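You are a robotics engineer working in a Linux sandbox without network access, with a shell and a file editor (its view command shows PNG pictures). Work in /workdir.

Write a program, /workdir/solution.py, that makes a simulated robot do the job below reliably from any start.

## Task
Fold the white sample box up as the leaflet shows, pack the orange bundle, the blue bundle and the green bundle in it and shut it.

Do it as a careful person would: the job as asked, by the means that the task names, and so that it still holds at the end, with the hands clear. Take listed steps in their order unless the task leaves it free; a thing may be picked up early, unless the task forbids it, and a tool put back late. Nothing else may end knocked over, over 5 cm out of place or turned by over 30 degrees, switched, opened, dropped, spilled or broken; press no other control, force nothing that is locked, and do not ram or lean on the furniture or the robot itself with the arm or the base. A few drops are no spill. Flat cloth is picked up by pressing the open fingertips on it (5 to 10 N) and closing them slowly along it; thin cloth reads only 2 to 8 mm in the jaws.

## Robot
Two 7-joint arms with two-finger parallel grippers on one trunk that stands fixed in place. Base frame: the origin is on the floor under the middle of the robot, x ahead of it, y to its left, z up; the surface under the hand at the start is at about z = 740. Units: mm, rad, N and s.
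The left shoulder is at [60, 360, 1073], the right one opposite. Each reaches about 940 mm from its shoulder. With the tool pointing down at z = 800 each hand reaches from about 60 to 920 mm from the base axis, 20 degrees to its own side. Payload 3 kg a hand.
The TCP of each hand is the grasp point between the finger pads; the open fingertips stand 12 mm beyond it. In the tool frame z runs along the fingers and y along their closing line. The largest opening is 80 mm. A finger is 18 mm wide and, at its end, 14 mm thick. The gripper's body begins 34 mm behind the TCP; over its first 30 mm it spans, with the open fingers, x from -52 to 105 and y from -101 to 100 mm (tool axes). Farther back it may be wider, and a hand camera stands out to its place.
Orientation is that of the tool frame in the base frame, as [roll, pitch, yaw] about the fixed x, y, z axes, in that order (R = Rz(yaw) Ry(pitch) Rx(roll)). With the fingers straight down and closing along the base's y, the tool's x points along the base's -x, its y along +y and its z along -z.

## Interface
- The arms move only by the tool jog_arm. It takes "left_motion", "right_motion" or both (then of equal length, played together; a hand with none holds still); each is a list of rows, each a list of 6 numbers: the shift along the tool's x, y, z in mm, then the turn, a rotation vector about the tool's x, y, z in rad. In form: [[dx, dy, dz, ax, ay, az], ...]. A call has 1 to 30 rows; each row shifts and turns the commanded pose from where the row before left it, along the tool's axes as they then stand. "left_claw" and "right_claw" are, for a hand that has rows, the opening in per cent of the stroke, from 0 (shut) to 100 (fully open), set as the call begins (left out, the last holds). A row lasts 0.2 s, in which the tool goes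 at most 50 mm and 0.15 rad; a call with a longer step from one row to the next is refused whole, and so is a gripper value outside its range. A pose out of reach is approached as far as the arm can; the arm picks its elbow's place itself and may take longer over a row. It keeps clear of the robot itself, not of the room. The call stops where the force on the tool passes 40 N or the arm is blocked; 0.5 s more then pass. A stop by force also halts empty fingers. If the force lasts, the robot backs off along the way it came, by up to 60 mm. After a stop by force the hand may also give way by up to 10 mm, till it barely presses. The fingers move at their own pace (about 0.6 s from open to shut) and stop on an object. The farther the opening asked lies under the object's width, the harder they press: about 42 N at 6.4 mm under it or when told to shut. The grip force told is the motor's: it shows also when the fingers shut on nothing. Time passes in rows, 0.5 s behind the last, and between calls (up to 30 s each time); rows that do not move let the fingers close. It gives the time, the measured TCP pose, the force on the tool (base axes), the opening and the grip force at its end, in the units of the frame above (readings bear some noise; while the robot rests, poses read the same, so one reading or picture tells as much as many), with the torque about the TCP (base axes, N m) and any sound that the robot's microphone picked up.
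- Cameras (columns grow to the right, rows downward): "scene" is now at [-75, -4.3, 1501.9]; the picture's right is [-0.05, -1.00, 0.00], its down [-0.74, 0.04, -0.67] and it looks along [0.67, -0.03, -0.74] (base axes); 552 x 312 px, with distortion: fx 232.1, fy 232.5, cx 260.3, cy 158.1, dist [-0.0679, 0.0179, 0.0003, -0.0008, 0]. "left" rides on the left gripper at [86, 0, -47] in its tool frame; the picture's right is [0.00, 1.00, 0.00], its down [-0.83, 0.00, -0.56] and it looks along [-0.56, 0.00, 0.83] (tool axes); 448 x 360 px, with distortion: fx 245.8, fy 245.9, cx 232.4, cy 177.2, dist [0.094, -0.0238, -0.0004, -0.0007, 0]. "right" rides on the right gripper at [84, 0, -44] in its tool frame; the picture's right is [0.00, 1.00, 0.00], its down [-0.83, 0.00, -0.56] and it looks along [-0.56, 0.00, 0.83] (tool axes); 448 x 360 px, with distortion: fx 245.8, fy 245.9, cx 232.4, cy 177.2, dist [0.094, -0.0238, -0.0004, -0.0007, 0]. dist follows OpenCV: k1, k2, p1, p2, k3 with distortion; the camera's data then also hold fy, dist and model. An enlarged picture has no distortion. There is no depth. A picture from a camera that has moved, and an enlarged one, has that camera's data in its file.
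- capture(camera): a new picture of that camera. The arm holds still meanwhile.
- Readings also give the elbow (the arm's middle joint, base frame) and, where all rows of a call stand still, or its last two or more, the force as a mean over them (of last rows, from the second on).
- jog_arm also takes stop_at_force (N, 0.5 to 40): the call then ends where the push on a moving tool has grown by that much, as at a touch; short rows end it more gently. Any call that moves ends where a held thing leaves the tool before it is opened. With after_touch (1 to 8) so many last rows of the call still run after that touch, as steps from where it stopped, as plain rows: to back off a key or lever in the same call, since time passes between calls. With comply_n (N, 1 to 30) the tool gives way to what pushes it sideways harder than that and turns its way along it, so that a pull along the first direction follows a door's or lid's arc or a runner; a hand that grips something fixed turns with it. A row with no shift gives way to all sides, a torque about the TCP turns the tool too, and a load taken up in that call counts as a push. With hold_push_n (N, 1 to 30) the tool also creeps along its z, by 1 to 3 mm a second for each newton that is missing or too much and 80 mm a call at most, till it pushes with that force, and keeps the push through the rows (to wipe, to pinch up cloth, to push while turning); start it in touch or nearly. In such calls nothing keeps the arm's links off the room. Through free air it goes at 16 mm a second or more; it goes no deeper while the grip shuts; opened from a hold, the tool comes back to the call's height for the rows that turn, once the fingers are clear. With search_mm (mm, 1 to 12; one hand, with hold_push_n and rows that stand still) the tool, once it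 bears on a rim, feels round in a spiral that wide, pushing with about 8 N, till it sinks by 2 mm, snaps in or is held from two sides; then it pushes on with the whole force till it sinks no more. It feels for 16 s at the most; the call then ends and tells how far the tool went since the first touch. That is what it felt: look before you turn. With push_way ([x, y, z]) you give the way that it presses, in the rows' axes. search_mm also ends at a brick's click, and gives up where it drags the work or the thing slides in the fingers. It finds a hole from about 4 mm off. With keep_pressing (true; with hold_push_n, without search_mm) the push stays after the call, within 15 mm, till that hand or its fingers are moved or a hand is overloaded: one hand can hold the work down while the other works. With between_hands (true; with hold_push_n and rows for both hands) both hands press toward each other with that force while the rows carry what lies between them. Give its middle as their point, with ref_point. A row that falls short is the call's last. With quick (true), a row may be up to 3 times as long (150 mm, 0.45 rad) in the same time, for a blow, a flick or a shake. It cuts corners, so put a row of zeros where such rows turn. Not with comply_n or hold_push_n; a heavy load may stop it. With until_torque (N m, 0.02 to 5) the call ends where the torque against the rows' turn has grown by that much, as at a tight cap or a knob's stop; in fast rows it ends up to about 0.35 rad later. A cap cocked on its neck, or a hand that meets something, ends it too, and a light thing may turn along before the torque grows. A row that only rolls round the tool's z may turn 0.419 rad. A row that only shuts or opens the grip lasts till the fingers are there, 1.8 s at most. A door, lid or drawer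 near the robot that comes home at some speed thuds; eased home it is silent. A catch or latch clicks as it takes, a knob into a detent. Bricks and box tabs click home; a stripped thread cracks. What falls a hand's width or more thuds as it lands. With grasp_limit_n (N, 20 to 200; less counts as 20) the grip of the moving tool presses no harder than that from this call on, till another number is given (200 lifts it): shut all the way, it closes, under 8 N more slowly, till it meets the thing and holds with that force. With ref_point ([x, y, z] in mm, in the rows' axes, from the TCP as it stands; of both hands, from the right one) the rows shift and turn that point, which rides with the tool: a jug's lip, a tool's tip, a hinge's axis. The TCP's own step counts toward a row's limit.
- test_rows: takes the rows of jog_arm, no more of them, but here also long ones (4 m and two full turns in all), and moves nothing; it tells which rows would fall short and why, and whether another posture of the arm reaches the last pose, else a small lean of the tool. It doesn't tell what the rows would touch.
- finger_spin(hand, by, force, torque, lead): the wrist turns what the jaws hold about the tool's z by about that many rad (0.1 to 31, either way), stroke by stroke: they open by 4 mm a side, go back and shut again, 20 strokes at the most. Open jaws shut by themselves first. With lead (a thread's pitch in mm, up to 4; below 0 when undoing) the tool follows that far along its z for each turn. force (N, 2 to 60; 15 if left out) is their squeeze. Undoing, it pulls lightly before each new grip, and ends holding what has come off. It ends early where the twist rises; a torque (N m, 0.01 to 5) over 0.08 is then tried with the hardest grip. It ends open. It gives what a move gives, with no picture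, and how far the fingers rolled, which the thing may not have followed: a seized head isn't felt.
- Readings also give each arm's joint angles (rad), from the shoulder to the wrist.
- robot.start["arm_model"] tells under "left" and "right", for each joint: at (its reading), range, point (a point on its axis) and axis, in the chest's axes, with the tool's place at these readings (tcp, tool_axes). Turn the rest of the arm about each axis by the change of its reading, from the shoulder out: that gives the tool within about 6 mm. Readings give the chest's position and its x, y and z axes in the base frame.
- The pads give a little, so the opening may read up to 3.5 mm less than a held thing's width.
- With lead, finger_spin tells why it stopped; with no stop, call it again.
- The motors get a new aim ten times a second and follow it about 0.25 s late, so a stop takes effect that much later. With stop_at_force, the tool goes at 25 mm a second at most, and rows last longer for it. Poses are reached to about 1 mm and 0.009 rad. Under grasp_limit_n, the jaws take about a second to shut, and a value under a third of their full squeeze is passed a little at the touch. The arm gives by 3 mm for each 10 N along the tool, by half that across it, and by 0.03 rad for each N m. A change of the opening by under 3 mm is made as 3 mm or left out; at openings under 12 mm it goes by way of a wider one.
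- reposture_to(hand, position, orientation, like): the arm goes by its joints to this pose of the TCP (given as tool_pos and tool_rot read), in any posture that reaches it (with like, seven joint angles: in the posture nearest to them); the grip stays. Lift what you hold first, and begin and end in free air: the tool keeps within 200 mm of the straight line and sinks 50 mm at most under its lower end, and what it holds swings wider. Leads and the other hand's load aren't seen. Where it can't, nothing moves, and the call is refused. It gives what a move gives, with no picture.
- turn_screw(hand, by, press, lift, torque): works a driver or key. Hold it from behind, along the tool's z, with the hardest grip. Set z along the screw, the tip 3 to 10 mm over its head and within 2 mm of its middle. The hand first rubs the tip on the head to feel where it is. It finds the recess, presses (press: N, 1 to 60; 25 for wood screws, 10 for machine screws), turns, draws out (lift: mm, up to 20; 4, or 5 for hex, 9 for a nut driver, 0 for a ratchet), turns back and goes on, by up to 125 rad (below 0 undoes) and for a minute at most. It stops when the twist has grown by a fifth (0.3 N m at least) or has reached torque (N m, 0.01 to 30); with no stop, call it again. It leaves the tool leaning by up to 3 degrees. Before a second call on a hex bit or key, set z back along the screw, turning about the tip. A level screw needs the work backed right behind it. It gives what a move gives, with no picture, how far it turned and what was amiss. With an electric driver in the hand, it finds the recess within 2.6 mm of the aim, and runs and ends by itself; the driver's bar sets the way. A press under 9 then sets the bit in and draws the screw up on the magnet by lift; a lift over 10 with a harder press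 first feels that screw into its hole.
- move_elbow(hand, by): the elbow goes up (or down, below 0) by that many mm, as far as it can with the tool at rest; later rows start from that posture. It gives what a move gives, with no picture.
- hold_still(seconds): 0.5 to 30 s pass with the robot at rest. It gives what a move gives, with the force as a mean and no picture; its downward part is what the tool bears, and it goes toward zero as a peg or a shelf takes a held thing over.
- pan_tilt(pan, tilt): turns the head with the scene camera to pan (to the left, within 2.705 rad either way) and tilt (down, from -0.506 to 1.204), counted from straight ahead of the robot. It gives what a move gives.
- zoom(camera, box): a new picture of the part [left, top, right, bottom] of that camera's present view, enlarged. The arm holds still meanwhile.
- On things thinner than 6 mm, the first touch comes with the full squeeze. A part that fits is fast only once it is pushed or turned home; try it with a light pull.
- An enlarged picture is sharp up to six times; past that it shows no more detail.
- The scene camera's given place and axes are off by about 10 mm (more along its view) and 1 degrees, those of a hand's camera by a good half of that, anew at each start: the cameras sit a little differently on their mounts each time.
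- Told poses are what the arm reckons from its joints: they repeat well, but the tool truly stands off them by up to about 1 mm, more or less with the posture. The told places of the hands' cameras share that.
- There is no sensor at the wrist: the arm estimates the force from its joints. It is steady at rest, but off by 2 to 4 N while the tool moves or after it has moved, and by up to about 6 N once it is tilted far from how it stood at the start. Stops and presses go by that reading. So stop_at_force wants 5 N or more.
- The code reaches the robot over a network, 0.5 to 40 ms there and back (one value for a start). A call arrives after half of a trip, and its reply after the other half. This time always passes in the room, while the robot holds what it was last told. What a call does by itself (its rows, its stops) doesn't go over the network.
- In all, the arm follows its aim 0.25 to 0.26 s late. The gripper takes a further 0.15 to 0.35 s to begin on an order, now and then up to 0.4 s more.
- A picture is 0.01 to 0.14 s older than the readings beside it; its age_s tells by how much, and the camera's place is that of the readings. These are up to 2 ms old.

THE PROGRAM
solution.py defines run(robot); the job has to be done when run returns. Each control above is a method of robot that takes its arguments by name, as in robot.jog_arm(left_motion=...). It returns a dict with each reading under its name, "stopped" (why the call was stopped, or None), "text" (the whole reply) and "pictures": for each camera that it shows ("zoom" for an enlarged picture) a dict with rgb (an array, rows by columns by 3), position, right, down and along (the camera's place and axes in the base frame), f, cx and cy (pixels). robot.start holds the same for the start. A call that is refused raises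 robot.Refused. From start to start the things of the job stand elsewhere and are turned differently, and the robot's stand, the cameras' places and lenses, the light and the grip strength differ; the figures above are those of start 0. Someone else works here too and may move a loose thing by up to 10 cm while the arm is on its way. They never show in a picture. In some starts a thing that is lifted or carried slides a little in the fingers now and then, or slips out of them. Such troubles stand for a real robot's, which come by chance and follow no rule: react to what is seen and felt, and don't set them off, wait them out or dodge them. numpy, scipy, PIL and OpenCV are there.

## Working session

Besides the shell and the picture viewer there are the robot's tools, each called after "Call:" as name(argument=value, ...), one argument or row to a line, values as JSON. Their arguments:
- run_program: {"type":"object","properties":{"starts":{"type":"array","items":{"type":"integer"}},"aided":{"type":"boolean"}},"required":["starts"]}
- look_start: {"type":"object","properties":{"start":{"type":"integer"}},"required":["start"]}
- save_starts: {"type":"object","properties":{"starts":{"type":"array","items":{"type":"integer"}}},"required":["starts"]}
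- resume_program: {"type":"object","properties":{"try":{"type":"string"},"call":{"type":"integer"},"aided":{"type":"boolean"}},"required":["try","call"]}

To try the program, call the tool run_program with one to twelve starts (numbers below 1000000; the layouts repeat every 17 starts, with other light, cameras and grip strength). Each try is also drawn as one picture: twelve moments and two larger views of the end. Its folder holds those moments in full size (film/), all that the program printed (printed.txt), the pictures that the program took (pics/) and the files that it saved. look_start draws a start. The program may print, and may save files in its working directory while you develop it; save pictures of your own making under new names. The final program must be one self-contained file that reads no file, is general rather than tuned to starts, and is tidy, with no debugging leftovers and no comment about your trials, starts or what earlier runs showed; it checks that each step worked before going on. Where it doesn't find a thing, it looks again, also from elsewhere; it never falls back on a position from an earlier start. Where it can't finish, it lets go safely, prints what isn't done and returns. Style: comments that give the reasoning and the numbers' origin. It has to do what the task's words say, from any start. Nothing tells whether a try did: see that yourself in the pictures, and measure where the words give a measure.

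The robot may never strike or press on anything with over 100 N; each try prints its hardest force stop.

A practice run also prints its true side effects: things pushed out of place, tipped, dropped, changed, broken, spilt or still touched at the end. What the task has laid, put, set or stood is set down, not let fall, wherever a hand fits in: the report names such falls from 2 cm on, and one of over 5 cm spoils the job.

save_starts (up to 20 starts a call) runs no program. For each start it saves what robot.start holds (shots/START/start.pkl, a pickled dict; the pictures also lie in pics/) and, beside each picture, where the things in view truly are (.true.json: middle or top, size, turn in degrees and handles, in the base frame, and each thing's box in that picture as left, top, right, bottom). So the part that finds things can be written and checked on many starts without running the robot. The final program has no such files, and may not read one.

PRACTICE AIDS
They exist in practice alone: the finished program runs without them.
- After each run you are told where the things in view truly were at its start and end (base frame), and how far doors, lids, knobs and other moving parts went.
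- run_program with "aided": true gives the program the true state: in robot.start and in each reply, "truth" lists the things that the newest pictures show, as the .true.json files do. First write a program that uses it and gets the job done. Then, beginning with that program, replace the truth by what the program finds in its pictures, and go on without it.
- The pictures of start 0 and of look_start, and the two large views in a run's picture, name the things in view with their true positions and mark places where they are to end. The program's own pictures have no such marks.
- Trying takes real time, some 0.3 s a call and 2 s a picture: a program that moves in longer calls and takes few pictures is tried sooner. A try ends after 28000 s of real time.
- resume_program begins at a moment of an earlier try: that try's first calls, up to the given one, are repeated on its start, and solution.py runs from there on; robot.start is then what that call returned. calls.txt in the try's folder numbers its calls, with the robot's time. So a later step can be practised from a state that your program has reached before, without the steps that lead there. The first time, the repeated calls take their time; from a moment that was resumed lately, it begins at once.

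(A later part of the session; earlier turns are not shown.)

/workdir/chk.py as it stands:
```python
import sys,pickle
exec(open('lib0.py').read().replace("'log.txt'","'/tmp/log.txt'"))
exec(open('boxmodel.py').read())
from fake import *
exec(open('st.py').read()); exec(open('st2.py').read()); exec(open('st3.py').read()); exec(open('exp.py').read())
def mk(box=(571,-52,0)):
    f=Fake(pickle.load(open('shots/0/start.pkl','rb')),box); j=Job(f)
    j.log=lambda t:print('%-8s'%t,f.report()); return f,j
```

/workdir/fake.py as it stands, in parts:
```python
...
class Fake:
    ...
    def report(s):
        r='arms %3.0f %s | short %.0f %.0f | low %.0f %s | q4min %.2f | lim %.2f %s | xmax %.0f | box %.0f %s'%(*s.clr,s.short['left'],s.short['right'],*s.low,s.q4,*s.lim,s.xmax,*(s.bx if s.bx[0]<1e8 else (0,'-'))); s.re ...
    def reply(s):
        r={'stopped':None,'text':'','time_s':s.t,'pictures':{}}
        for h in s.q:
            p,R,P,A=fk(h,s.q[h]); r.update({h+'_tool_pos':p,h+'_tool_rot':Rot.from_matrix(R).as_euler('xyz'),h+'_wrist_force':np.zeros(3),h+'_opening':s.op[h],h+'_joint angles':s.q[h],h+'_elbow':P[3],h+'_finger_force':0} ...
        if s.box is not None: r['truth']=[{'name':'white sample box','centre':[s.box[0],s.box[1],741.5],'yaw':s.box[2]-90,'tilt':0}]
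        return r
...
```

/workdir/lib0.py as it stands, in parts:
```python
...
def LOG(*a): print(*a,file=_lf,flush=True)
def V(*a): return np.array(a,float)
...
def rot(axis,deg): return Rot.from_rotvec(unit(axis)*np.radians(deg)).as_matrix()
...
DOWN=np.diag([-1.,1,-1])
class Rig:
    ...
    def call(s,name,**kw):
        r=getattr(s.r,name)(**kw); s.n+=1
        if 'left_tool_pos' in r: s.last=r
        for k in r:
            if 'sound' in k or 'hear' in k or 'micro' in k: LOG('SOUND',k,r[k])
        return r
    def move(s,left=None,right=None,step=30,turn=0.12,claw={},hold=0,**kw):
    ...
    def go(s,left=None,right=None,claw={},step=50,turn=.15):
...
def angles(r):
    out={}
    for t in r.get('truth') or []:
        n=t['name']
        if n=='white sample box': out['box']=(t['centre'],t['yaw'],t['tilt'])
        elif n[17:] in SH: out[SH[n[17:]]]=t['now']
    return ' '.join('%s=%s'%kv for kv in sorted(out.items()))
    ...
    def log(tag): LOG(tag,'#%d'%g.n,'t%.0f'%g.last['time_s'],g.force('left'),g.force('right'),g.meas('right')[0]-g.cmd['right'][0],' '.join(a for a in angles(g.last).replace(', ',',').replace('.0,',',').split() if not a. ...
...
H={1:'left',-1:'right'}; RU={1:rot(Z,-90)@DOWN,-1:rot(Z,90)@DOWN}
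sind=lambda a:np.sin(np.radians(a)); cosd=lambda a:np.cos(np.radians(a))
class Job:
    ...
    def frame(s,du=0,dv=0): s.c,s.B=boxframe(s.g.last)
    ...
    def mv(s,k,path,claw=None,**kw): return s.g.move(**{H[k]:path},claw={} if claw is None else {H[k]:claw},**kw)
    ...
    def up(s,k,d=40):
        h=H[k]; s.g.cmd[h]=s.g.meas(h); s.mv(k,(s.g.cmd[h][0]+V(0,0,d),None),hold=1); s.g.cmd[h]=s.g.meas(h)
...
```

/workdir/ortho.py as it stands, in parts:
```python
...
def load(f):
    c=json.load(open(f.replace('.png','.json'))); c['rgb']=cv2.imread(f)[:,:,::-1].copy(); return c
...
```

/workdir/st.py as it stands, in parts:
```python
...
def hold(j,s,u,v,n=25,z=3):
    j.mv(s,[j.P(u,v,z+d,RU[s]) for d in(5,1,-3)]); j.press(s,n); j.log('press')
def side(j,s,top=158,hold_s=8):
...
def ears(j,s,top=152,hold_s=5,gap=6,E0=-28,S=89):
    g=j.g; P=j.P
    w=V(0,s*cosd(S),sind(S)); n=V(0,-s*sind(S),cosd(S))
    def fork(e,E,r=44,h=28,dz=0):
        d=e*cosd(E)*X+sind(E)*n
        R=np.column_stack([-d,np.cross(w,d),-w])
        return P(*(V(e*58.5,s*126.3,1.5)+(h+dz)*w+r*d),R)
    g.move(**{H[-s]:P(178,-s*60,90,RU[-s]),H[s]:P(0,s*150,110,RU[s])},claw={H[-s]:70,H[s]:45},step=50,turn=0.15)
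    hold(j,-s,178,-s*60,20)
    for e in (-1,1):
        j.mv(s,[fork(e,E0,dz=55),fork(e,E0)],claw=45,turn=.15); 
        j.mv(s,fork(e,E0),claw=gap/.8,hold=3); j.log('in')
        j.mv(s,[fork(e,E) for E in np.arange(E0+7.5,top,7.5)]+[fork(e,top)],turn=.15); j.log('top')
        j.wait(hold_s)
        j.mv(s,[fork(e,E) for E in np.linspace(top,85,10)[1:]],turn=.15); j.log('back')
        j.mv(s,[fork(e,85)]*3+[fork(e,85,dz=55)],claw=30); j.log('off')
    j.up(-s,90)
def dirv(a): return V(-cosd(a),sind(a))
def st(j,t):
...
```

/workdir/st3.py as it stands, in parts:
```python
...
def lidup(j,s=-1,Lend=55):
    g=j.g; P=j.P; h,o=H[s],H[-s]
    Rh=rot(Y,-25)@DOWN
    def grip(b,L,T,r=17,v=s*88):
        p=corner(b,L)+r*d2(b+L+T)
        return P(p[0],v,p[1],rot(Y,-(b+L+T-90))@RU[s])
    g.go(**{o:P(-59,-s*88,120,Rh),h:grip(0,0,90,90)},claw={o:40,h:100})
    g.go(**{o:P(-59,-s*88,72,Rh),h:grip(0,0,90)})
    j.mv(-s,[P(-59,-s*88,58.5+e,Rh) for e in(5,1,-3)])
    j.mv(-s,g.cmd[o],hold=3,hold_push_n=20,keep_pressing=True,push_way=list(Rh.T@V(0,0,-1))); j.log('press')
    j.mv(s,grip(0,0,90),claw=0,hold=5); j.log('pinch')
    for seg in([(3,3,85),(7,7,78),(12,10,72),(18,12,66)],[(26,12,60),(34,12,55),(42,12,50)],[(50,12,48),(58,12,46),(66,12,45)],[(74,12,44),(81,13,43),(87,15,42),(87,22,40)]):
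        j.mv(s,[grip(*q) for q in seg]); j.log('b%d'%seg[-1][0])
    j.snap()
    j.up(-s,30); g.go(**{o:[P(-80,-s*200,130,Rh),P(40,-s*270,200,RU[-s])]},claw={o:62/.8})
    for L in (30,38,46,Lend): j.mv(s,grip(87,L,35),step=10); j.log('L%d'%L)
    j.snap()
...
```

View /workdir/v/a.png

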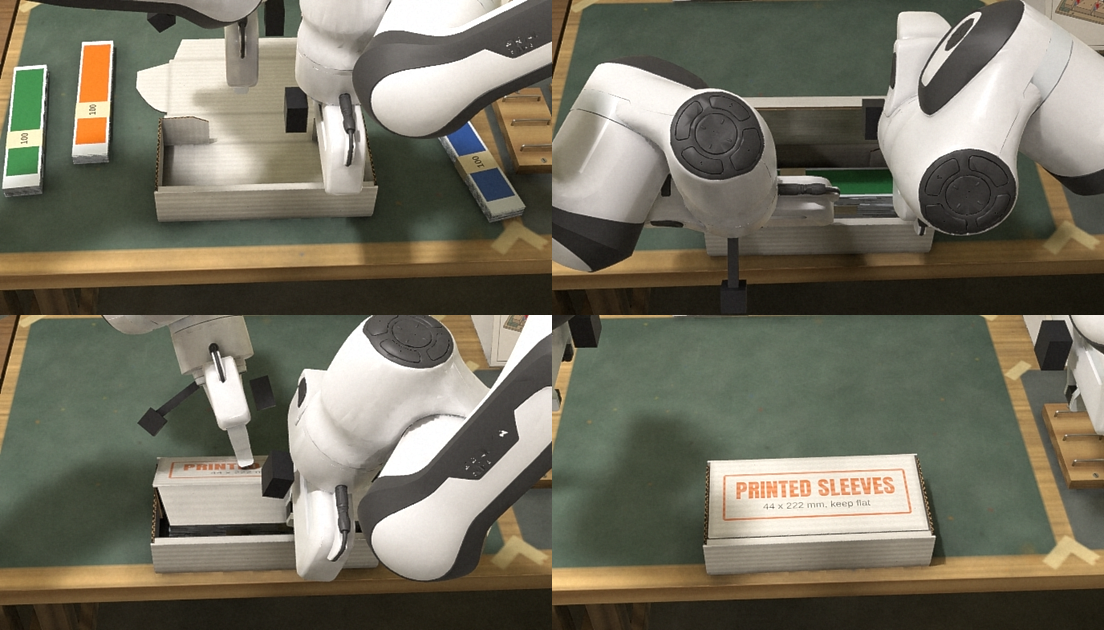

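```bash
cd /workdir
cat > exp.py <<'E'
def nudge(j,s,S=91.5):
    P=j.P; v=126.3+1.5+9+52*cosd(S)
    j.mv(s,[P(20,s*(v+16),95,RU[s]),P(20,s*(v+16),40,RU[s])],claw=30,turn=.15)
    j.mv(s,P(20,s*v,40,RU[s]),step=4,hold=2); j.log('nudged')
    j.mv(s,[P(20,s*(v+12),40,RU[s]),P(20,s*(v+12),95,RU[s])],step=15); j.log('left')
def park(j): j.g.go(left=(j.mid+V(-30,400,260),RU[1]),right=(j.mid+V(-30,-400,260),RU[-1]),claw={'left':100,'right':100})
def view(j):
    g=j.g; c=g.last['pictures'].get('scene') or g.r.start['pictures']['scene']
    c=g.r.start['pictures']['scene']
    pts=np.array([j.mid+V(a,b,0) for a in(-260,260) for b in(-260,260)])-c['position']
    uv=np.c_[pts@c['right'],pts@c['down']]/(pts@c['along'])[:,None]*c['f']+[c['cx'],c['cy']]
    g.call('zoom',camera='scene',box=[int(x) for x in(*uv.min(0),*uv.max(0))])
def run(robot):
    j=Job(robot); g=j.g; j.mid=j.c+j.B@V(50,0,0); j.rev=j.B[0,0]<0
    park(j)
    for h in('left','right'): g.call('move_elbow',hand=h,by=-80)
    g.call('capture',camera='scene'); view(j)
    for s in(1,-1):
        for az,z in((50,240),(115,300),(180,240)):
            R=rot(Z,s*(az-180))@DOWN
            g.go(**{H[s]:(j.mid+145*V(cosd(az),s*sind(az),0)+V(0,0,z),R)}); g.move(**{H[s]:g.cmd[H[s]]},hold=2); g.call('capture',camera=H[s])
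        park(j)
    T={t['name']:t for t in g.call('capture',camera='scene')['truth']}; j.frame()
    if j.rev: j.B=j.B@rot(Z,180)
    gap={s:min([999]+[s*q[1] for n,t in T.items() if n.endswith('bundle') and 'goal' not in n for a in np.linspace(-111,111,23) for b in(-22,22) for q in[j.B.T@(V(*t['centre'])+rot(Z,t['yaw'])@V(a,b,0)-j.c)] if abs(q[0])<15 and s*q[1]>0]) for s in(1,-1)}
    s=max(gap,key=gap.get); LOG(gap)
    side(j,s,top=160); park(j); view(j)
    ears(j,s,S=88); park(j); view(j)
E
python3 - <<'E'
s=open('st.py').read()
s=s.replace("P(178,-s*60,90,RU[-s])","P(ul,-s*60,90,RU[-s])").replace("hold(j,-s,178,-s*60,20)","hold(j,-s,ul,-s*60,20)").replace("    g=j.g; P=j.P\n    w=V(0,s*cosd(S)","    g=j.g; P=j.P; ul=-178 if j.rev else 178\n    w=V(0,s*cosd(S)").replace("    j.up(-s,90)\ndef dirv","    nudge(j,s)\n    j.up(-s,90)\ndef dirv")
open('st.py','w').write(s)
E
cat > t.py <<'E'
exec(open('chk.py').read()); LOG=lambda *a:0
import json,glob
for i in (1,2,4,5,13):
    s=pickle.load(open(f'shots/{i}/start.pkl','rb')); d=json.load(open(f'shots/{i}/pics/000_scene.true.json')); d=d if isinstance(d,list) else d['things']
    b=[t for t in d if t['name']=='white sample box'][0]
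    f=Fake(s,(b['centre'][0],b['centre'][1],b['yaw']+90)); f.start['pictures']=s['pictures']
    rp=f.reply
    f.reply=lambda rp=rp,d=d:{**rp(),'truth':d}
    mklog=lambda g:(lambda t:0)
    run(f); print(i,f.report())
E
python3 t.py
```

```text
1 arms  23 body/black | short 0 0 | low 43 rbody | q4min 0.93 | lim 0.45 r2 | xmax 862 | box 0 -
2 arms  23 body/black | short 1 0 | low 43 rbody | q4min 0.45 | lim 0.22 l2 | xmax 833 | box 0 -
4 arms  23 body/black | short 0 0 | low 43 lbody | q4min 1.25 | lim 0.41 r2 | xmax 854 | box 0 -
5 arms   1 nub/bulge | short 0 0 | low 43 lbody | q4min 0.94 | lim 0.18 l7 | xmax 872 | box 0 -
13 arms  23 body/black | short 0 0 | low 43 lbody | q4min 0.75 | lim 0.25 r2 | xmax 887 | box 0 -
```

```bash
cd /workdir; cat lib0.py st.py st2.py st3.py exp.py > solution.py
```

```text
(no output)
```

Call:
run_program(
  starts=[1,2,4,13,17],
  aided=true,
)

```text
start 1: the program ran to its end; ended at 120 s after 61 calls; force stops 0; side effects: none; picture: runs/039_start1/film.png
truly, at the start (base frame, mm): white sample box middle [582.0, -143.0, 741.0], turned -95.0 degrees; orange bundle middle [574.0, 111.0, 748.0], turned 1.0 degrees; white sample box inside top [584.0, -143.0, 743.0], turned -95.0 degrees; blue bundle middle [593.0, -362.0, 748.0], turned -171.0 degrees; green bundle middle [601.0, 189.0, 748.0], turned 3.0 degrees; wire staple middle [595.0, -455.0, 757.0], turned -90.0 degrees; wire staple middle [550.0, -455.0, 757.0], turned -90.0 degrees; wire staple middle [640.0, -455.0, 757.0], turned -90.0 degrees; white sample box right side middle [569.0, -296.0, 741.0], turned to 0.0 degrees (shut 90.0, open 0.0); white sample box right back ear middle [657.0, -303.0, 741.0], turned to 0.0 degrees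 (shut 90.0, open 0.0); white sample box right front ear middle [482.0, -288.0, 741.0], turned to -0.0 degrees (shut 90.0, open 0.0); white sample box right lid wing middle [744.0, -299.0, 741.0], turned to 0.0 degrees (shut 90.0, open 0.0); black thumb nut middle [600.0, 308.0, 747.0], turned -90.0 degrees; white sample box back wall middle [670.0, -151.0, 741.0], turned to -0.0 degrees (shut 90.0, open 0.0); white sample box left front ear middle [508.0, 17.0, 741.0], turned to -0.0 degrees (shut 90.0, open 0.0); white sample box front wall middle [494.0, -136.0, 741.0], turned to -0.0 degrees (shut 90.0, open 0.0)
truly, at the end (base frame, mm): white sample box middle [583.0, -150.0, 742.0], turned -94.0 degrees; orange bundle middle [574.0, 111.0, 748.0], turned 1.0 degrees; white sample box inside top [585.0, -150.0, 743.0], turned -94.0 degrees; blue bundle middle [593.0, -365.0, 748.0], turned -173.0 degrees; green bundle middle [601.0, 189.0, 748.0], turned 3.0 degrees; wire staple middle [595.0, -455.0, 757.0], turned -90.0 degrees; black thumb nut middle [600.0, 308.0, 747.0], turned -90.0 degrees; wire staple middle [640.0, -455.0, 757.0], turned -90.0 degrees; wire staple middle [550.0, -455.0, 757.0], turned -90.0 degrees; black thumb nut middle [670.0, 308.0, 747.0], turned -90.0 degrees; notched rail middle [520.0, -655.0, 753.0], turned -90.0 degrees; clamp bar middle [670.0, 365.0, 744.0], turned 0.0 degrees; black thumb nut middle [740.0, 308.0, 747.0], turned -90.0 degrees; scrap tray middle [490.0, 410.0, 752.0], turned -90.0 degrees; drying rack leaflet middle [854.0, -655.0, 873.0], turned -90.0 degrees; white sample box left side middle [593.0, -17.0, 767.0], turned to 76.3 degrees (shut 90.0, open 0.0)
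truly, parts that move: white sample box right side turns from 90 (shut) to 0 (open) degrees: 0 at the start, 0 to 0 on the way, 0 at the end; white sample box right back ear turns from 90 (shut) to 0 (open) degrees: 0 at the start, 0 to 0.1 on the way, 0.1 at the end; white sample box right front ear turns from 90 (shut) to 0 (open) degrees: -0 at the start, -0 to -0 on the way, 0 at the end; white sample box right lid wing turns from 90 (shut) to 0 (open) degrees: 0 at the start, 0 to 0.1 on the way, 0.1 at the end; white sample box back wall turns from 90 (shut) to 0 (open) degrees: -0 at the start, -0 to -0 on the way, -0 at the end; white sample box left front ear turns from 90 (shut) to 0 (open) degrees: -0 at the start, -0 to -0 on the way, 0 at the end; white sample box front wall turns from 90 (shut) to 0 (open) degrees: -0 at the start, -0 to -0 on the way, -0 at the end; white sample box left side turns from 90 (shut) to 0 (open) degrees: 0 at the start, 0 to 129.9 on the way, 76.3 at the end

start 2: the program ran to its end; ended at 109 s after 61 calls; force stops 0; side effects: none; picture: runs/039_start2/film.png
truly, at the start (base frame, mm): white sample box middle [660.0, -161.0, 741.0], turned 92.0 degrees; orange bundle middle [646.0, 133.0, 748.0], turned -4.0 degrees; white sample box inside top [659.0, -161.0, 743.0], turned 92.0 degrees; blue bundle middle [666.0, -374.0, 748.0], turned -5.0 degrees; green bundle middle [581.0, 208.0, 748.0], turned 0.0 degrees; wire staple middle [550.0, -455.0, 757.0], turned -90.0 degrees; wire staple middle [595.0, -455.0, 757.0], turned -90.0 degrees; wire staple middle [640.0, -455.0, 757.0], turned -90.0 degrees; white sample box left back ear middle [577.0, -317.0, 741.0], turned to 0.0 degrees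 (shut 90.0, open 0.0); white sample box left lid wing middle [490.0, -307.0, 741.0], turned to 0.0 degrees (shut 90.0, open 0.0); white sample box left side middle [665.0, -314.0, 741.0], turned to 0.0 degrees (shut 90.0, open 0.0); black thumb nut middle [600.0, 308.0, 747.0], turned -90.0 degrees; black thumb nut middle [670.0, 308.0, 747.0], turned -90.0 degrees; white sample box right side middle [656.0, -8.0, 741.0], turned to 0.0 degrees (shut 90.0, open 0.0); white sample box right back ear middle [568.0, -11.0, 741.0], turned to 0.0 degrees (shut 90.0, open 0.0); black thumb nut middle [740.0, 308.0, 747.0], turned -90.0 degrees
truly, at the end (base frame, mm): white sample box middle [659.0, -187.0, 742.0], turned 91.0 degrees; orange bundle middle [646.0, 133.0, 748.0], turned -4.0 degrees; white sample box inside top [658.0, -187.0, 743.0], turned 91.0 degrees; blue bundle middle [665.0, -391.0, 748.0], turned 3.0 degrees; green bundle middle [581.0, 208.0, 748.0], turned 0.0 degrees; wire staple middle [595.0, -455.0, 757.0], turned -90.0 degrees; black thumb nut middle [600.0, 308.0, 747.0], turned -90.0 degrees; wire staple middle [550.0, -455.0, 757.0], turned -90.0 degrees; wire staple middle [640.0, -455.0, 757.0], turned -90.0 degrees; notched rail middle [520.0, -655.0, 753.0], turned -90.0 degrees; black thumb nut middle [670.0, 308.0, 747.0], turned -90.0 degrees; clamp bar middle [670.0, 365.0, 744.0], turned 0.0 degrees; black thumb nut middle [740.0, 308.0, 747.0], turned -90.0 degrees; scrap tray middle [490.0, 410.0, 752.0], turned -90.0 degrees; drying rack leaflet middle [854.0, -655.0, 873.0], turned -90.0 degrees; white sample box left back ear middle [573.0, -340.0, 742.0], turned to 0.0 degrees (shut 90.0, open 0.0)
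truly, parts that move: white sample box left back ear turns from 90 (shut) to 0 (open) degrees: 0 at the start, 0 to 0 on the way, 0 at the end; white sample box left lid wing turns from 90 (shut) to 0 (open) degrees: 0 at the start, 0 to 0.1 on the way, 0.1 at the end; white sample box left side turns from 90 (shut) to 0 (open) degrees: 0 at the start, 0 to 0.1 on the way, 0.1 at the end; white sample box right side turns from 90 (shut) to 0 (open) degrees: 0 at the start, 0 to 80.7 on the way, 45.7 at the end; white sample box right back ear turns from 90 (shut) to 0 (open) degrees: 0 at the start, 0 to 0 on the way, 0 at the end; white sample box right front ear turns from 90 (shut) to 0 (open) degrees: -0 at the start, -0 to -0 on the way, 0 at the end; white sample box front wall turns from 90 (shut) to 0 (open) degrees: -0 at the start, -0 to -0 on the way, -0 at the end; white sample box wall top turns from 90 (shut) to 0 (open) degrees: -0 at the start, -0 to -0 on the way, -0 at the end

start 4: the program ran to its end; ended at 122 s after 61 calls; force stops 1, the hardest at 42 N; side effects: none; picture: runs/039_start4/film.png
truly, at the start (base frame, mm): white sample box middle [563.0, -58.0, 741.0], turned -84.0 degrees; orange bundle middle [602.0, 170.0, 748.0], turned 177.0 degrees; white sample box inside top [565.0, -58.0, 743.0], turned -84.0 degrees; blue bundle middle [670.0, -310.0, 748.0], turned 167.0 degrees; green bundle middle [691.0, 268.0, 748.0], turned 175.0 degrees; wire staple middle [595.0, -405.0, 757.0], turned -90.0 degrees; wire staple middle [640.0, -405.0, 757.0], turned -90.0 degrees; wire staple middle [550.0, -405.0, 757.0], turned -90.0 degrees; white sample box right side middle [580.0, -210.0, 741.0],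 turned to 0.0 degrees (shut 90.0, open 0.0); white sample box right back ear middle [667.0, -200.0, 741.0], turned to 0.0 degrees (shut 90.0, open 0.0); white sample box right front ear middle [493.0, -220.0, 741.0], turned to -0.0 degrees (shut 90.0, open 0.0); black thumb nut middle [600.0, 358.0, 747.0], turned -90.0 degrees; white sample box right lid wing middle [752.0, -179.0, 741.0], turned to 0.0 degrees (shut 90.0, open 0.0); white sample box left side middle [546.0, 94.0, 741.0], turned to 0.0 degrees (shut 90.0, open 0.0); white sample box left front ear middle [459.0, 85.0, 741.0], turned to -0.0 degrees (shut 90.0, open 0.0); black thumb nut middle [670.0, 358.0, 747.0], turned -90.0 degrees
truly, at the end (base frame, mm): white sample box middle [564.0, -57.0, 742.0], turned -84.0 degrees; orange bundle middle [604.0, 174.0, 748.0], turned 172.0 degrees; white sample box inside top [566.0, -57.0, 743.0], turned -84.0 degrees; blue bundle middle [670.0, -310.0, 748.0], turned 167.0 degrees; green bundle middle [691.0, 268.0, 748.0], turned 175.0 degrees; wire staple middle [595.0, -405.0, 757.0], turned -90.0 degrees; wire staple middle [550.0, -405.0, 757.0], turned -90.0 degrees; black thumb nut middle [600.0, 358.0, 747.0], turned -90.0 degrees; wire staple middle [640.0, -405.0, 757.0], turned -90.0 degrees; black thumb nut middle [670.0, 358.0, 747.0], turned -90.0 degrees; clamp bar middle [670.0, 415.0, 744.0], turned 0.0 degrees; scrap tray middle [490.0, 460.0, 752.0], turned -90.0 degrees; black thumb nut middle [740.0, 358.0, 747.0], turned -90.0 degrees; notched rail middle [520.0, -605.0, 753.0], turned -90.0 degrees; drying rack leaflet middle [854.0, -605.0, 873.0], turned -90.0 degrees; long squeegee middle [663.0, 590.0, 768.0], turned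 -90.0 degrees
truly, parts that move: white sample box right side turns from 90 (shut) to 0 (open) degrees: 0 at the start, 0 to 0 on the way, 0 at the end; white sample box right back ear turns from 90 (shut) to 0 (open) degrees: 0 at the start, 0 to 0 on the way, 0 at the end; white sample box right front ear turns from 90 (shut) to 0 (open) degrees: -0 at the start, -0 to -0 on the way, 0 at the end; white sample box right lid wing turns from 90 (shut) to 0 (open) degrees: 0 at the start, 0 to 0.1 on the way, 0.1 at the end; white sample box left side turns from 90 (shut) to 0 (open) degrees: 0 at the start, 0 to 0 on the way, -0 at the end; white sample box left front ear turns from 90 (shut) to 0 (open) degrees: -0 at the start, -0 to 0.4 on the way, 0.4 at the end; white sample box left lid wing turns from 90 (shut) to 0 (open) degrees: 0 at the start, 0 to 0 on the way, 0 at the end; white sample box left back ear turns from 90 (shut) to 0 (open) degrees: 0 at the start, 0 to 0.2 on the way, 0.2 at the end

start 13: the program ran to its end; ended at 122 s after 60 calls; force stops 0; side effects: none; picture: runs/039_start13/film.png
truly, at the start (base frame, mm): white sample box middle [607.0, 37.0, 741.0], turned -95.0 degrees; orange bundle middle [793.0, 286.0, 748.0], turned -1.0 degrees; white sample box inside top [609.0, 37.0, 743.0], turned -95.0 degrees; blue bundle middle [622.0, -199.0, 748.0], turned 7.0 degrees; green bundle middle [679.0, 354.0, 748.0], turned 0.0 degrees; white sample box right back ear middle [680.0, -124.0, 741.0], turned to 0.0 degrees (shut 90.0, open 0.0); white sample box right side middle [593.0, -116.0, 741.0], turned to 0.0 degrees (shut 90.0, open 0.0); white sample box right lid wing middle [768.0, -120.0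, 741.0], turned to 0.0 degrees (shut 90.0, open 0.0); wire staple middle [645.0, -305.0, 757.0], turned -90.0 degrees; white sample box right front ear middle [506.0, -107.0, 741.0], turned to -0.0 degrees (shut 90.0, open 0.0); wire staple middle [600.0, -305.0, 757.0], turned -90.0 degrees; wire staple middle [690.0, -305.0, 757.0], turned -90.0 degrees; white sample box back wall middle [695.0, 29.0, 741.0], turned to -0.0 degrees (shut 90.0, open 0.0); white sample box left front ear middle [534.0, 197.0, 741.0], turned to -0.0 degrees (shut 90.0, open 0.0); white sample box lid middle [778.0, 21.0, 741.0], turned to -0.0 degrees (shut 90.0, open 0.0); white sample box front wall middle [519.0, 45.0, 741.0], turned to -0.0 degrees (shut 90.0, open 0.0)
truly, at the end (base frame, mm): white sample box middle [609.0, 37.0, 742.0], turned -95.0 degrees; orange bundle middle [793.0, 286.0, 748.0], turned -1.0 degrees; white sample box inside top [611.0, 37.0, 743.0], turned -95.0 degrees; blue bundle middle [622.0, -199.0, 748.0], turned 7.0 degrees; green bundle middle [679.0, 354.0, 748.0], turned 0.0 degrees; wire staple middle [645.0, -305.0, 757.0], turned -90.0 degrees; wire staple middle [600.0, -305.0, 757.0], turned -90.0 degrees; black thumb nut middle [650.0, 458.0, 747.0], turned -90.0 degrees; wire staple middle [690.0, -305.0, 757.0], turned -90.0 degrees; black thumb nut middle [720.0, 458.0, 747.0], turned -90.0 degrees; clamp bar middle [720.0, 515.0, 744.0], turned 0.0 degrees; notched rail middle [570.0, -505.0, 753.0], turned -90.0 degrees; scrap tray middle [540.0, 560.0, 752.0], turned -90.0 degrees; black thumb nut middle [790.0, 458.0, 747.0], turned -90.0 degrees; drying rack leaflet middle [904.0, -505.0, 873.0], turned -90.0 degrees; white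 sample box left side middle [621.0, 165.0, 768.0], turned to 85.5 degrees (shut 90.0, open 0.0)
truly, parts that move: white sample box right back ear turns from 90 (shut) to 0 (open) degrees: 0 at the start, 0 to 0 on the way, 0 at the end; white sample box right side turns from 90 (shut) to 0 (open) degrees: 0 at the start, 0 to 0 on the way, 0 at the end; white sample box right lid wing turns from 90 (shut) to 0 (open) degrees: 0 at the start, 0 to 0.1 on the way, 0.1 at the end; white sample box right front ear turns from 90 (shut) to 0 (open) degrees: -0 at the start, -0 to -0 on the way, -0 at the end; white sample box back wall turns from 90 (shut) to 0 (open) degrees: -0 at the start, -0 to -0 on the way, -0 at the end; white sample box left front ear turns from 90 (shut) to 0 (open) degrees: -0 at the start, -57.2 to 146.1 on the way, 81.4 at the end; white sample box lid turns from 90 (shut) to 0 (open) degrees: -0 at the start, -0 to -0 on the way, 0 at the end; white sample box front wall turns from 90 (shut) to 0 (open) degrees: -0 at the start, -0 to -0 on the way, -0 at the end

start 17: the program ran to its end; ended at 123 s after 60 calls; force stops 0; side effects: none; picture: runs/039_start17/film.png
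truly, at the start (base frame, mm): white sample box middle [571.0, -52.0, 741.0], turned -90.0 degrees; orange bundle middle [721.0, 168.0, 748.0], turned 3.0 degrees; white sample box inside top [573.0, -52.0, 743.0], turned -90.0 degrees; blue bundle middle [613.0, -315.0, 748.0], turned 14.0 degrees; green bundle middle [671.0, 251.0, 748.0], turned 5.0 degrees; white sample box right front ear middle [484.0, -205.0, 741.0], turned to -0.0 degrees (shut 90.0, open 0.0); white sample box right side middle [572.0, -205.0, 741.0], turned to 0.0 degrees (shut 90.0, open 0.0); white sample box front wall middle [483.0, -52.0, 741.0], turned to -0.0 degrees (shut 90.0, open 0.0); white sample box wall top middle [453.0, -52.0, 741.0], turned to -0.0 degrees (shut 90.0, open 0.0); white sample box inner wall middle [424.0, -52.0, 741.0], turned to -0.0 degrees (shut 90.0, open 0.0); white sample box right back ear middle [659.0, -205.0, 741.0], turned to 0.0 degrees (shut 90.0, open 0.0); black thumb nut middle [650.0, 358.0, 747.0], turned -90.0 degrees; wire staple middle [600.0, -405.0, 757.0], turned -90.0 degrees; black thumb nut middle [720.0, 358.0, 747.0], turned -90.0 degrees; wire staple middle [645.0, -405.0, 757.0], turned -90.0 degrees; clamp bar middle [720.0, 415.0, 744.0], turned 0.0 degrees
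truly, at the end (base frame, mm): white sample box middle [572.0, -52.0, 742.0], turned -90.0 degrees; orange bundle middle [721.0, 168.0, 748.0], turned 3.0 degrees; white sample box inside top [574.0, -52.0, 743.0], turned -90.0 degrees; blue bundle middle [613.0, -315.0, 748.0], turned 14.0 degrees; green bundle middle [671.0, 251.0, 748.0], turned 5.0 degrees; wire staple middle [600.0, -405.0, 757.0], turned -90.0 degrees; wire staple middle [645.0, -405.0, 757.0], turned -90.0 degrees; black thumb nut middle [650.0, 358.0, 747.0], turned -90.0 degrees; wire staple middle [690.0, -405.0, 757.0], turned -90.0 degrees; scrap tray middle [540.0, 460.0, 752.0], turned -90.0 degrees; black thumb nut middle [720.0, 358.0, 747.0], turned -90.0 degrees; notched rail middle [570.0, -605.0, 753.0], turned -90.0 degrees; clamp bar middle [720.0, 415.0, 744.0], turned 0.0 degrees; black thumb nut middle [790.0, 358.0, 747.0], turned -90.0 degrees; white sample box left back ear middle [654.0, 94.0, 767.0], turned to -36.9 degrees (shut 90.0, open 0.0); white sample box left side middle [572.0, 77.0, 768.0], turned to 86.1 degrees (shut 90.0, open 0.0)
truly, parts that move: white sample box right front ear turns from 90 (shut) to 0 (open) degrees: -0 at the start, -0 to -0 on the way, -0 at the end; white sample box right side turns from 90 (shut) to 0 (open) degrees: 0 at the start, 0 to 0 on the way, 0 at the end; white sample box front wall turns from 90 (shut) to 0 (open) degrees: -0 at the start, -0.3 to -0 on the way, -0.2 at the end; white sample box wall top turns from 90 (shut) to 0 (open) degrees: -0 at the start, -0 to -0 on the way, 0 at the end; white sample box inner wall turns from 90 (shut) to 0 (open) degrees: -0 at the start, -0 to -0 on the way, -0 at the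 end; white sample box right back ear turns from 90 (shut) to 0 (open) degrees: 0 at the start, 0 to 0.1 on the way, 0.1 at the end; white sample box left side turns from 90 (shut) to 0 (open) degrees: 0 at the start, 0 to 157.6 on the way, 86.1 at the end; white sample box left lid wing turns from 90 (shut) to 0 (open) degrees: 0 at the start, 0 to 0 on the way, 0 at the end
```

```bash
cd /workdir; for i in 1 2 4 13 17; do echo == $i; cut -c1-200 runs/039_start$i/log.txt | sed 's/LW=0.1//;s/RW=0.1//' | grep -v '^in\|^back'; done
```

```text
== 1
{1: np.float64(232.56630011571275), -1: np.float64(198.30263158939277)}
press #30 t43 [ 0.1 -0.9 -0.9] [-8.1  1.2 24.8] [0.2 0.2 2.9] box=([583,-143,741.0],-95,0)
56 #32 t47 [0.8 5.8 3.9] [-7.1  0.8 24.5] [ 0.4 -0.   2.9] LS=54.6 box=([583,-143,741.0],-95,0)
over #33 t51 [1.5 3.1 2.2] [-7.2  0.9 24.9] [ 0.5 -0.   2.9] LS=129.2 box=([583,-143,741.0],-95,0)
held #34 t59 [1.7 2.7 2. ] [-6.6  0.7 24.9] [ 0.6 -0.   2.9] LS=129.9 box=([583,-143,741.0],-95,0)
off #35 t60 [-1.   1.4  0.1] [-6.2  0.8 24.6] [0.9 0.1 2.9] LS=123.2 box=([583,-143,741.0],-95,0)
RESYNC left [ -4.1 -46.8 -49.4] []
press #42 t70 [-1.9  0.4 -1.4] [-6.9 -1.8 20.5] [0.2 0.4 3.3] LS=76.3 RB=0.1 box=([583,-150,742.0],-94,0)
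top #45 t79 [ 1.8 -1.7 -0.9] [-6.1 -1.9 20. ] [0.3 0.4 3.3] LS=76.3 RB=0.1 box=([583,-150,742.0],-94,0)
off #48 t88 [ 0.3  0.1 -1.2] [-6.  -1.4 20.5] [0.3 0.4 3.3] LS=76.3 RB=0.1 box=([583,-150,742.0],-94,0)
top #51 t99 [ 0.6  0.7 -0.1] [-6.1 -1.2 20.7] [0.7 0.3 3.3] LS=76.3 RB=0.1 box=([583,-150,742.0],-94,0)
off #54 t109 [-0.2 -0.3 -1. ] [-5.  -1.8 19.5] [0.8 0.3 3.3] LS=76.3 RB=0.1  box=([583,-150,742.0],-94,0)
nudged #56 t112 [-1.1  0.1 -0.5] [-5.3 -1.1 20.2] [0.9 0.3 3.3] LS=76.3 RB=0.1  box=([583,-150,742.0],-94,0)
left #57 t114 [-0.8  0.3 -1.2] [-5.1 -1.5 19.9] [0.9 0.3 3.3] LS=76.3 RB=0.1  box=([583,-150,742.0],-94,0)
RESYNC left [-256.2 -112.6   36.1] []
== 2
{1: np.float64(270.3204399588545), -1: np.float64(190.01385533390322)}
press #30 t42 [-0.3 -0.8  0.9] [-4.9  0.7 23. ] [0.7 0.3 3.8] box=([661,-161,741.0],92,0)
56 #32 t46 [-2.2  7.8  6.1] [-4.8  0.5 24.5] [1.2 0.4 3.4] RS=54.2 box=([661,-161,741.0],92,0)
over #33 t47 [0.3 1.9 3.2] [-5.6  0.8 25.1] [1.3 0.3 3.4] RS=80.7 box=([661,-161,741.0],92,0)
held #34 t55 [0.8 1.6 2.5] [-4.9  0.5 24.7] [1.5 0.3 3.4] RS=80.5 box=([662,-161,741.0],92,0)
off #35 t56 [1.9 0.6 0. ] [-5.   0.4 24.7] [1.6 0.3 3.4] RS=80.2 box=([662,-161,741.0],92,0)
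RESYNC left [ -0.  -14.8 -46.6] []
press #42 t66 [0.5 0.8 0.4] [-1.6  1.  19.1] [ 0.7 -1.   3.5] LS=0.1 RS=45.7 box=([660,-187,742.0],91,0)
top #45 t72 [-1.2 -0.7  0.4] [-1.7  0.8 19.4] [ 0.8 -1.   3.5] LS=0.1 RS=45.7 box=([660,-187,742.0],91,0)
off #48 t82 [-0.5 -0.2 -1.5] [-1.5  0.8 19.1] [ 0.8 -1.   3.5] LS=0.1 RS=45.7 box=([660,-187,742.0],91,0)
top #51 t87 [-0.3  0.1  1.2] [-1.5  0.7 19. ] [ 0.8 -1.   3.5] LS=0.1 RS=45.7 box=([660,-187,742.0],91,0)
off #54 t96 [-0.1 -0.7 -0.3] [-0.5  0.7 17.8] [ 0.8 -1.   3.5] LS=0.1  RS=45.7 box=([660,-187,742.0],91,0)
nudged #56 t100 [ 0.5 -1.2  0.7] [-1.5  0.6 19.2] [ 0.8 -1.   3.5] LS=0.1  RS=45.7 box=([660,-187,742.0],91,0)
left #57 t101 [-0.1 -1.2 -0.4] [-1.2  0.8 19.1] [ 0.8 -1.   3.5] LS=0.1  RS=45.7 box=([660,-187,742.0],91,0)
RESYNC left [ 123.9 -350.9   27.1] ['left hand out of reach, approached as far as the arm can: row 4 (row 4: the arm is stretched; short by 30.0 mm and 0.0 rad)']
RESYNC right [-47.  167.4 -79.7] ['left hand out of reach, approached as far as the arm can: row 4 (row 4: the arm is stretched; short by 30.0 mm and 0.0 rad)']
== 4
{1: np.float64(208.83806841046461), -1: np.float64(208.1498680440366)}
press #30 t43 [ 0.9 -4.4 24.2] [-8.7 -3.4 25.2] [ 0.6 -0.2  2.6] box=([563,-58,741.0],-84,0)
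STOP stopped in row 3 (left hand): the force on the tool passed its limit at 42 N (the readings are from after the 
56 #32 t48 [-1.5 -2.5 -0.2] [ 0.2 -0.8  1.4] [1.6 0.4 2.7] LB=0.2 LF=0.4 box=([564,-57,741.0],-84,0)
over #33 t51 [-0.5 -3.   2.4] [-0.6 -0.7  2.5] [1.5 0.4 2.7] LB=0.2 LF=0.4 box=([564,-57,741.0],-84,0)
held #34 t60 [-0.4 -3.1  2.4] [-0.4 -0.8  2. ] [1.5 0.3 2.7] LB=0.2 LF=0.4 box=([564,-57,741.0],-84,0)
off #35 t63 [-1.1 -2.   0.9] [-0.3 -0.9  1.7] [1.5 0.3 2.7] LB=0.2 LF=0.4 box=([564,-57,741.0],-84,0)
RESYNC left [-0.8  8.4  9.6] []
press #42 t74 [-0.8 -2.2  0.3] [-6.7 -1.7 20. ] [1.  0.7 2.7] LB=0.2 LF=0.4 box=([564,-57,742.0],-84,0)
top #45 t82 [-1.9 -2.  -0.2] [-6.5 -1.6 19.8] [1.1 0.8 2.7] LB=0.2 LF=0.4  box=([564,-57,742.0],-84,0)
off #48 t92 [-0.6 -0.6 -1.2] [-6.3 -2.1 19.6] [1.1 0.8 2.7] LF=0.4  box=([564,-57,742.0],-84,0)
top #51 t100 [-3.1 -0.9  2.8] [-6.9 -2.3 20. ] [1.1 0.8 2.7] LB=0.2 LF=0.4  box=([564,-57,742.0],-84,0)
off #54 t110 [ 0.5 -0.6 -0.3] [-6.9 -1.9 20.2] [1.1 0.8 2.7] LF=0.4  box=([564,-57,742.0],-84,0)
nudged #56 t112 [ 0.6 -0.3  1.6] [-6.6 -1.6 19.9] [1.2 0.8 2.7] LF=0.4  box=([564,-57,742.0],-84,0)
left #57 t113 [0.5 0.3 0.7] [-6.5 -1.3 19.8] [1.2 0.8 2.7] LF=0.4  box=([564,-57,742.0],-84,0)
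RESYNC left [  65.9 -462.9   62.5] []
== 13
{1: np.float64(294.8757653539927), -1: np.float64(216.47140133425177)}
press #30 t42 [ 1.2 -0.8  2.2] [-6.2 -2.3 24. ] [0.7 0.1 3. ] box=([607,37,741.0],-95,0)
56 #32 t46 [1.2 6.8 1.1] [-5.6 -2.9 23.5] [0.8 0.1 3. ] LS=54.8 box=([608,37,741.0],-95,0)
over #33 t50 [-5.9 11.4 18.8] [-5.2 -2.4 25.4] [ 1. -0.  3.] LB=-20.9 LF=-20.9 LS=145.4 box=([608,37,741.0],-95,0)
held #34 t59 [-0.4  5.1  8.4] [-5.2 -2.7 25.7] [1.1 0.1 3.3] LB=-57.2 LF=-57.2 LS=154.4 box=([608,37,741.0],-95,0)
off #35 t62 [1.1 0.5 0.4] [-5.3 -2.3 25.9] [1.2 0.2 3.3] LB=-30.1 LF=-30.2 LS=90.9 box=([608,37,741.0],-95,0)
press #41 t72 [0.2 0.9 0.3] [-6.7 -3.6 20.6] [1.3 1.8 3.1] LB=-30.1 LF=-30.2 LS=90.8 box=([609,37,742.0],-95,0)
top #44 t83 [-0.7  0.2  0.2] [-4.2 -2.2 19.6] [1.6 1.9 3.1] LB=-30.1 LF=146.0 LS=83.2 box=([609,37,742.0],-95,0)
off #47 t92 [ 0.   1.5 -1.4] [-4.6 -2.5 19.9] [1.7 1.9 3.1] LB=-30.1 LF=81.4 LS=85.5  box=([609,37,742.0],-95,0)
top #50 t100 [1.4 1.  0.7] [-4.6 -2.4 20.1] [1.7 1.9 3.1] LB=-30.1 LF=81.4 LS=85.5  box=([609,37,742.0],-95,0)
off #53 t110 [ 0.6  0.9 -1.1] [-4.1 -2.5 19.8] [1.7 1.9 3.1] LB=-30.1 LF=81.4 LS=85.5  box=([609,37,742.0],-95,0)
nudged #55 t114 [ 0.3  2.8 -0.1] [-1.2 -1.5 19.3] [1.8 1.9 3.1] LB=-30.1 LF=81.4 LS=85.5  box=([609,37,742.0],-95,0)
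left #56 t115 [-0.5  0.  -0.3] [-0.9 -1.7 19.2] [1.8 1.9 3.1] LB=-30.1 LF=81.4 LS=85.5  box=([609,37,742.0],-95,0)
RESYNC left [-224.3  -94.3   59. ] []
== 17
{1: np.float64(271.40942919699154), -1: np.float64(248.97712958871801)}
press #30 t44 [0.7 1.1 0.6] [-9.3 -3.4 23.3] [0.2 0.7 3.1] box=([571,-52,741.0],-90,0)
56 #32 t48 [-1.2  9.7  9.1] [-8.4 -3.2 24.5] [0.5 0.5 3.1] LS=55.4 box=([572,-52,741.0],-90,0)
over #33 t52 [-4.8 14.5 19.2] [-7.1 -3.4 24.4] [0.6 0.4 3. ] LB=-24.2 LF=-24.3 LS=146.6 box=([572,-52,741.0],-90,0)
held #34 t60 [0.  6.  7.2] [-8.  -4.1 25.2] [0.8 0.3 3. ] LB=-67.8 LF=-67.8 LS=157.6 box=([572,-52,741.0],-90,0)
off #35 t63 [0.1 1.9 0.6] [-7.4 -3.9 25. ] [0.9 0.3 3. ] LB=-36.9 LF=-37.0 LS=92.8 box=([572,-52,741.0],-90,0)
press #41 t73 [1.2 3.2 1.2] [-8.  -3.6 19.6] [1.7 0.  3. ] LB=-36.9 LF=-37.0 LS=92.8  box=([572,-52,742.0],-90,0)
top #44 t82 [-0.2  2.3  0.3] [-6.  -3.3 19. ] [2.1 0.2 3. ] BW=0.1 FW=-0.3 LB=-36.9 LF=83.1 LS=91.1 RB=0.1  box=([572,-52,742.0],-90,0)
off #47 t91 [-1.2  2.3  0.2] [-6.3 -3.7 19.8] [2.2 0.2 3. ] BW=0.1 FW=-0.2 LB=-36.9 LF=36.2 LS=86.1 RB=0.1  box=([572,-52,742.0],-90,0)
top #50 t100 [0.4 2.  1. ] [-6.9 -3.9 20.7] [2.2 0.2 3. ] BW=0.1 FW=-0.2 LB=-36.9 LF=36.2 LS=86.1 RB=0.1  box=([573,-52,742.0],-90,0)
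off #53 t110 [ 0.1  2.1 -1.6] [-6.  -3.7 19.7] [2.2 0.3 3. ] BW=0.1 FW=-0.2 LB=-36.9 LF=36.2 LS=86.1 RB=0.1  box=([573,-52,742.0],-90,0)
nudged #55 t114 [-0.7  2.3  0.1] [-5.7 -3.6 19.1] [2.5 0.1 3.1] BW=0.1 FW=-0.2 LB=-36.9 LF=36.2 LS=86.1 RB=0.1  box=([573,-52,742.0],-90,0)
left #56 t115 [ 0.1  1.9 -0.7] [-5.3 -3.6 19. ] [2.5 0.1 3.1] BW=0.1 FW=-0.2 LB=-36.9 LF=36.2 LS=86.1 RB=0.1  box=([573,-52,742.0],-90,0)
RESYNC left [ 127.5 -393.7  107. ] ['left hand out of reach, approached as far as the arm can: row 9 (row 9: the arm is stretched; short by 17.0 mm and 0.0 rad)']
```

```bash
cd /workdir; sed -n '28,50p' runs/039_start17/calls.txt | cut -c1-250; ls runs/039_start17 runs/039_start17/film; grep '^in\|^back' runs/039_start17/log.txt | cut -c1-200
```

```text
28 40.8 s jog_arm
29 42.2 s jog_arm
30 43.5 s jog_arm
31 45.0 s jog_arm
32 48.0 s jog_arm
33 51.6 s jog_arm
34 60.2 s hold_still
35 63.3 s jog_arm
36 64.6 s jog_arm
37 67.5 s jog_arm
38 67.5 s zoom
39 69.8 s jog_arm
40 71.3 s jog_arm
41 72.6 s jog_arm
42 76.3 s jog_arm
43 78.0 s jog_arm
44 81.7 s jog_arm
45 87.2 s hold_still
46 89.5 s jog_arm
47 91.4 s jog_arm
48 93.2 s jog_arm
49 94.9 s jog_arm
50 100.5 s jog_arm
runs/039_start17:
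calls.txt
film
film.png
log.txt
pics
printed.txt
solution.py

runs/039_start17/film:
00_0s.png
01_9s.png
02_20s.png
03_30s.png
04_36s.png
05_48s.png
06_60s.png
07_73s.png
08_87s.png
09_100s.png
10_112s.png
11_123s.png
in #43 t78 [0.  2.8 1.5] [-6.8 -3.8 19.6] [2.  0.1 3. ] LB=-36.9 LF=-30.4 LS=92.8 RW=0.1 box=([572,-52,742.0],-90,0)
back #46 t90 [-0.4  1.   0.6] [-6.4 -4.  19.4] [2.1 0.2 3. ] BW=0.1 FW=-0.2 LB=-36.9 LF=21.5 LS=87.1 RB=0.1 RW=0.1 box=([572,-52,742.0],-90,0)
in #49 t95 [-1.   2.   0.7] [-6.1 -3.6 19.4] [2.2 0.2 3. ] BW=0.1 FW=-0.2 LB=-36.9 LF=36.2 LS=86.1 RB=0.1 RW=0.1 box=([572,-52,742.0],-90,0)
back #52 t108 [0.3 2.6 0.6] [-5.7 -3.  19.2] [2.2 0.2 3. ] BW=0.1 FW=-0.2 LB=-36.9 LF=36.2 LS=86.1 RB=0.1 RW=0.1 box=([573,-52,742.0],-90,0)
```

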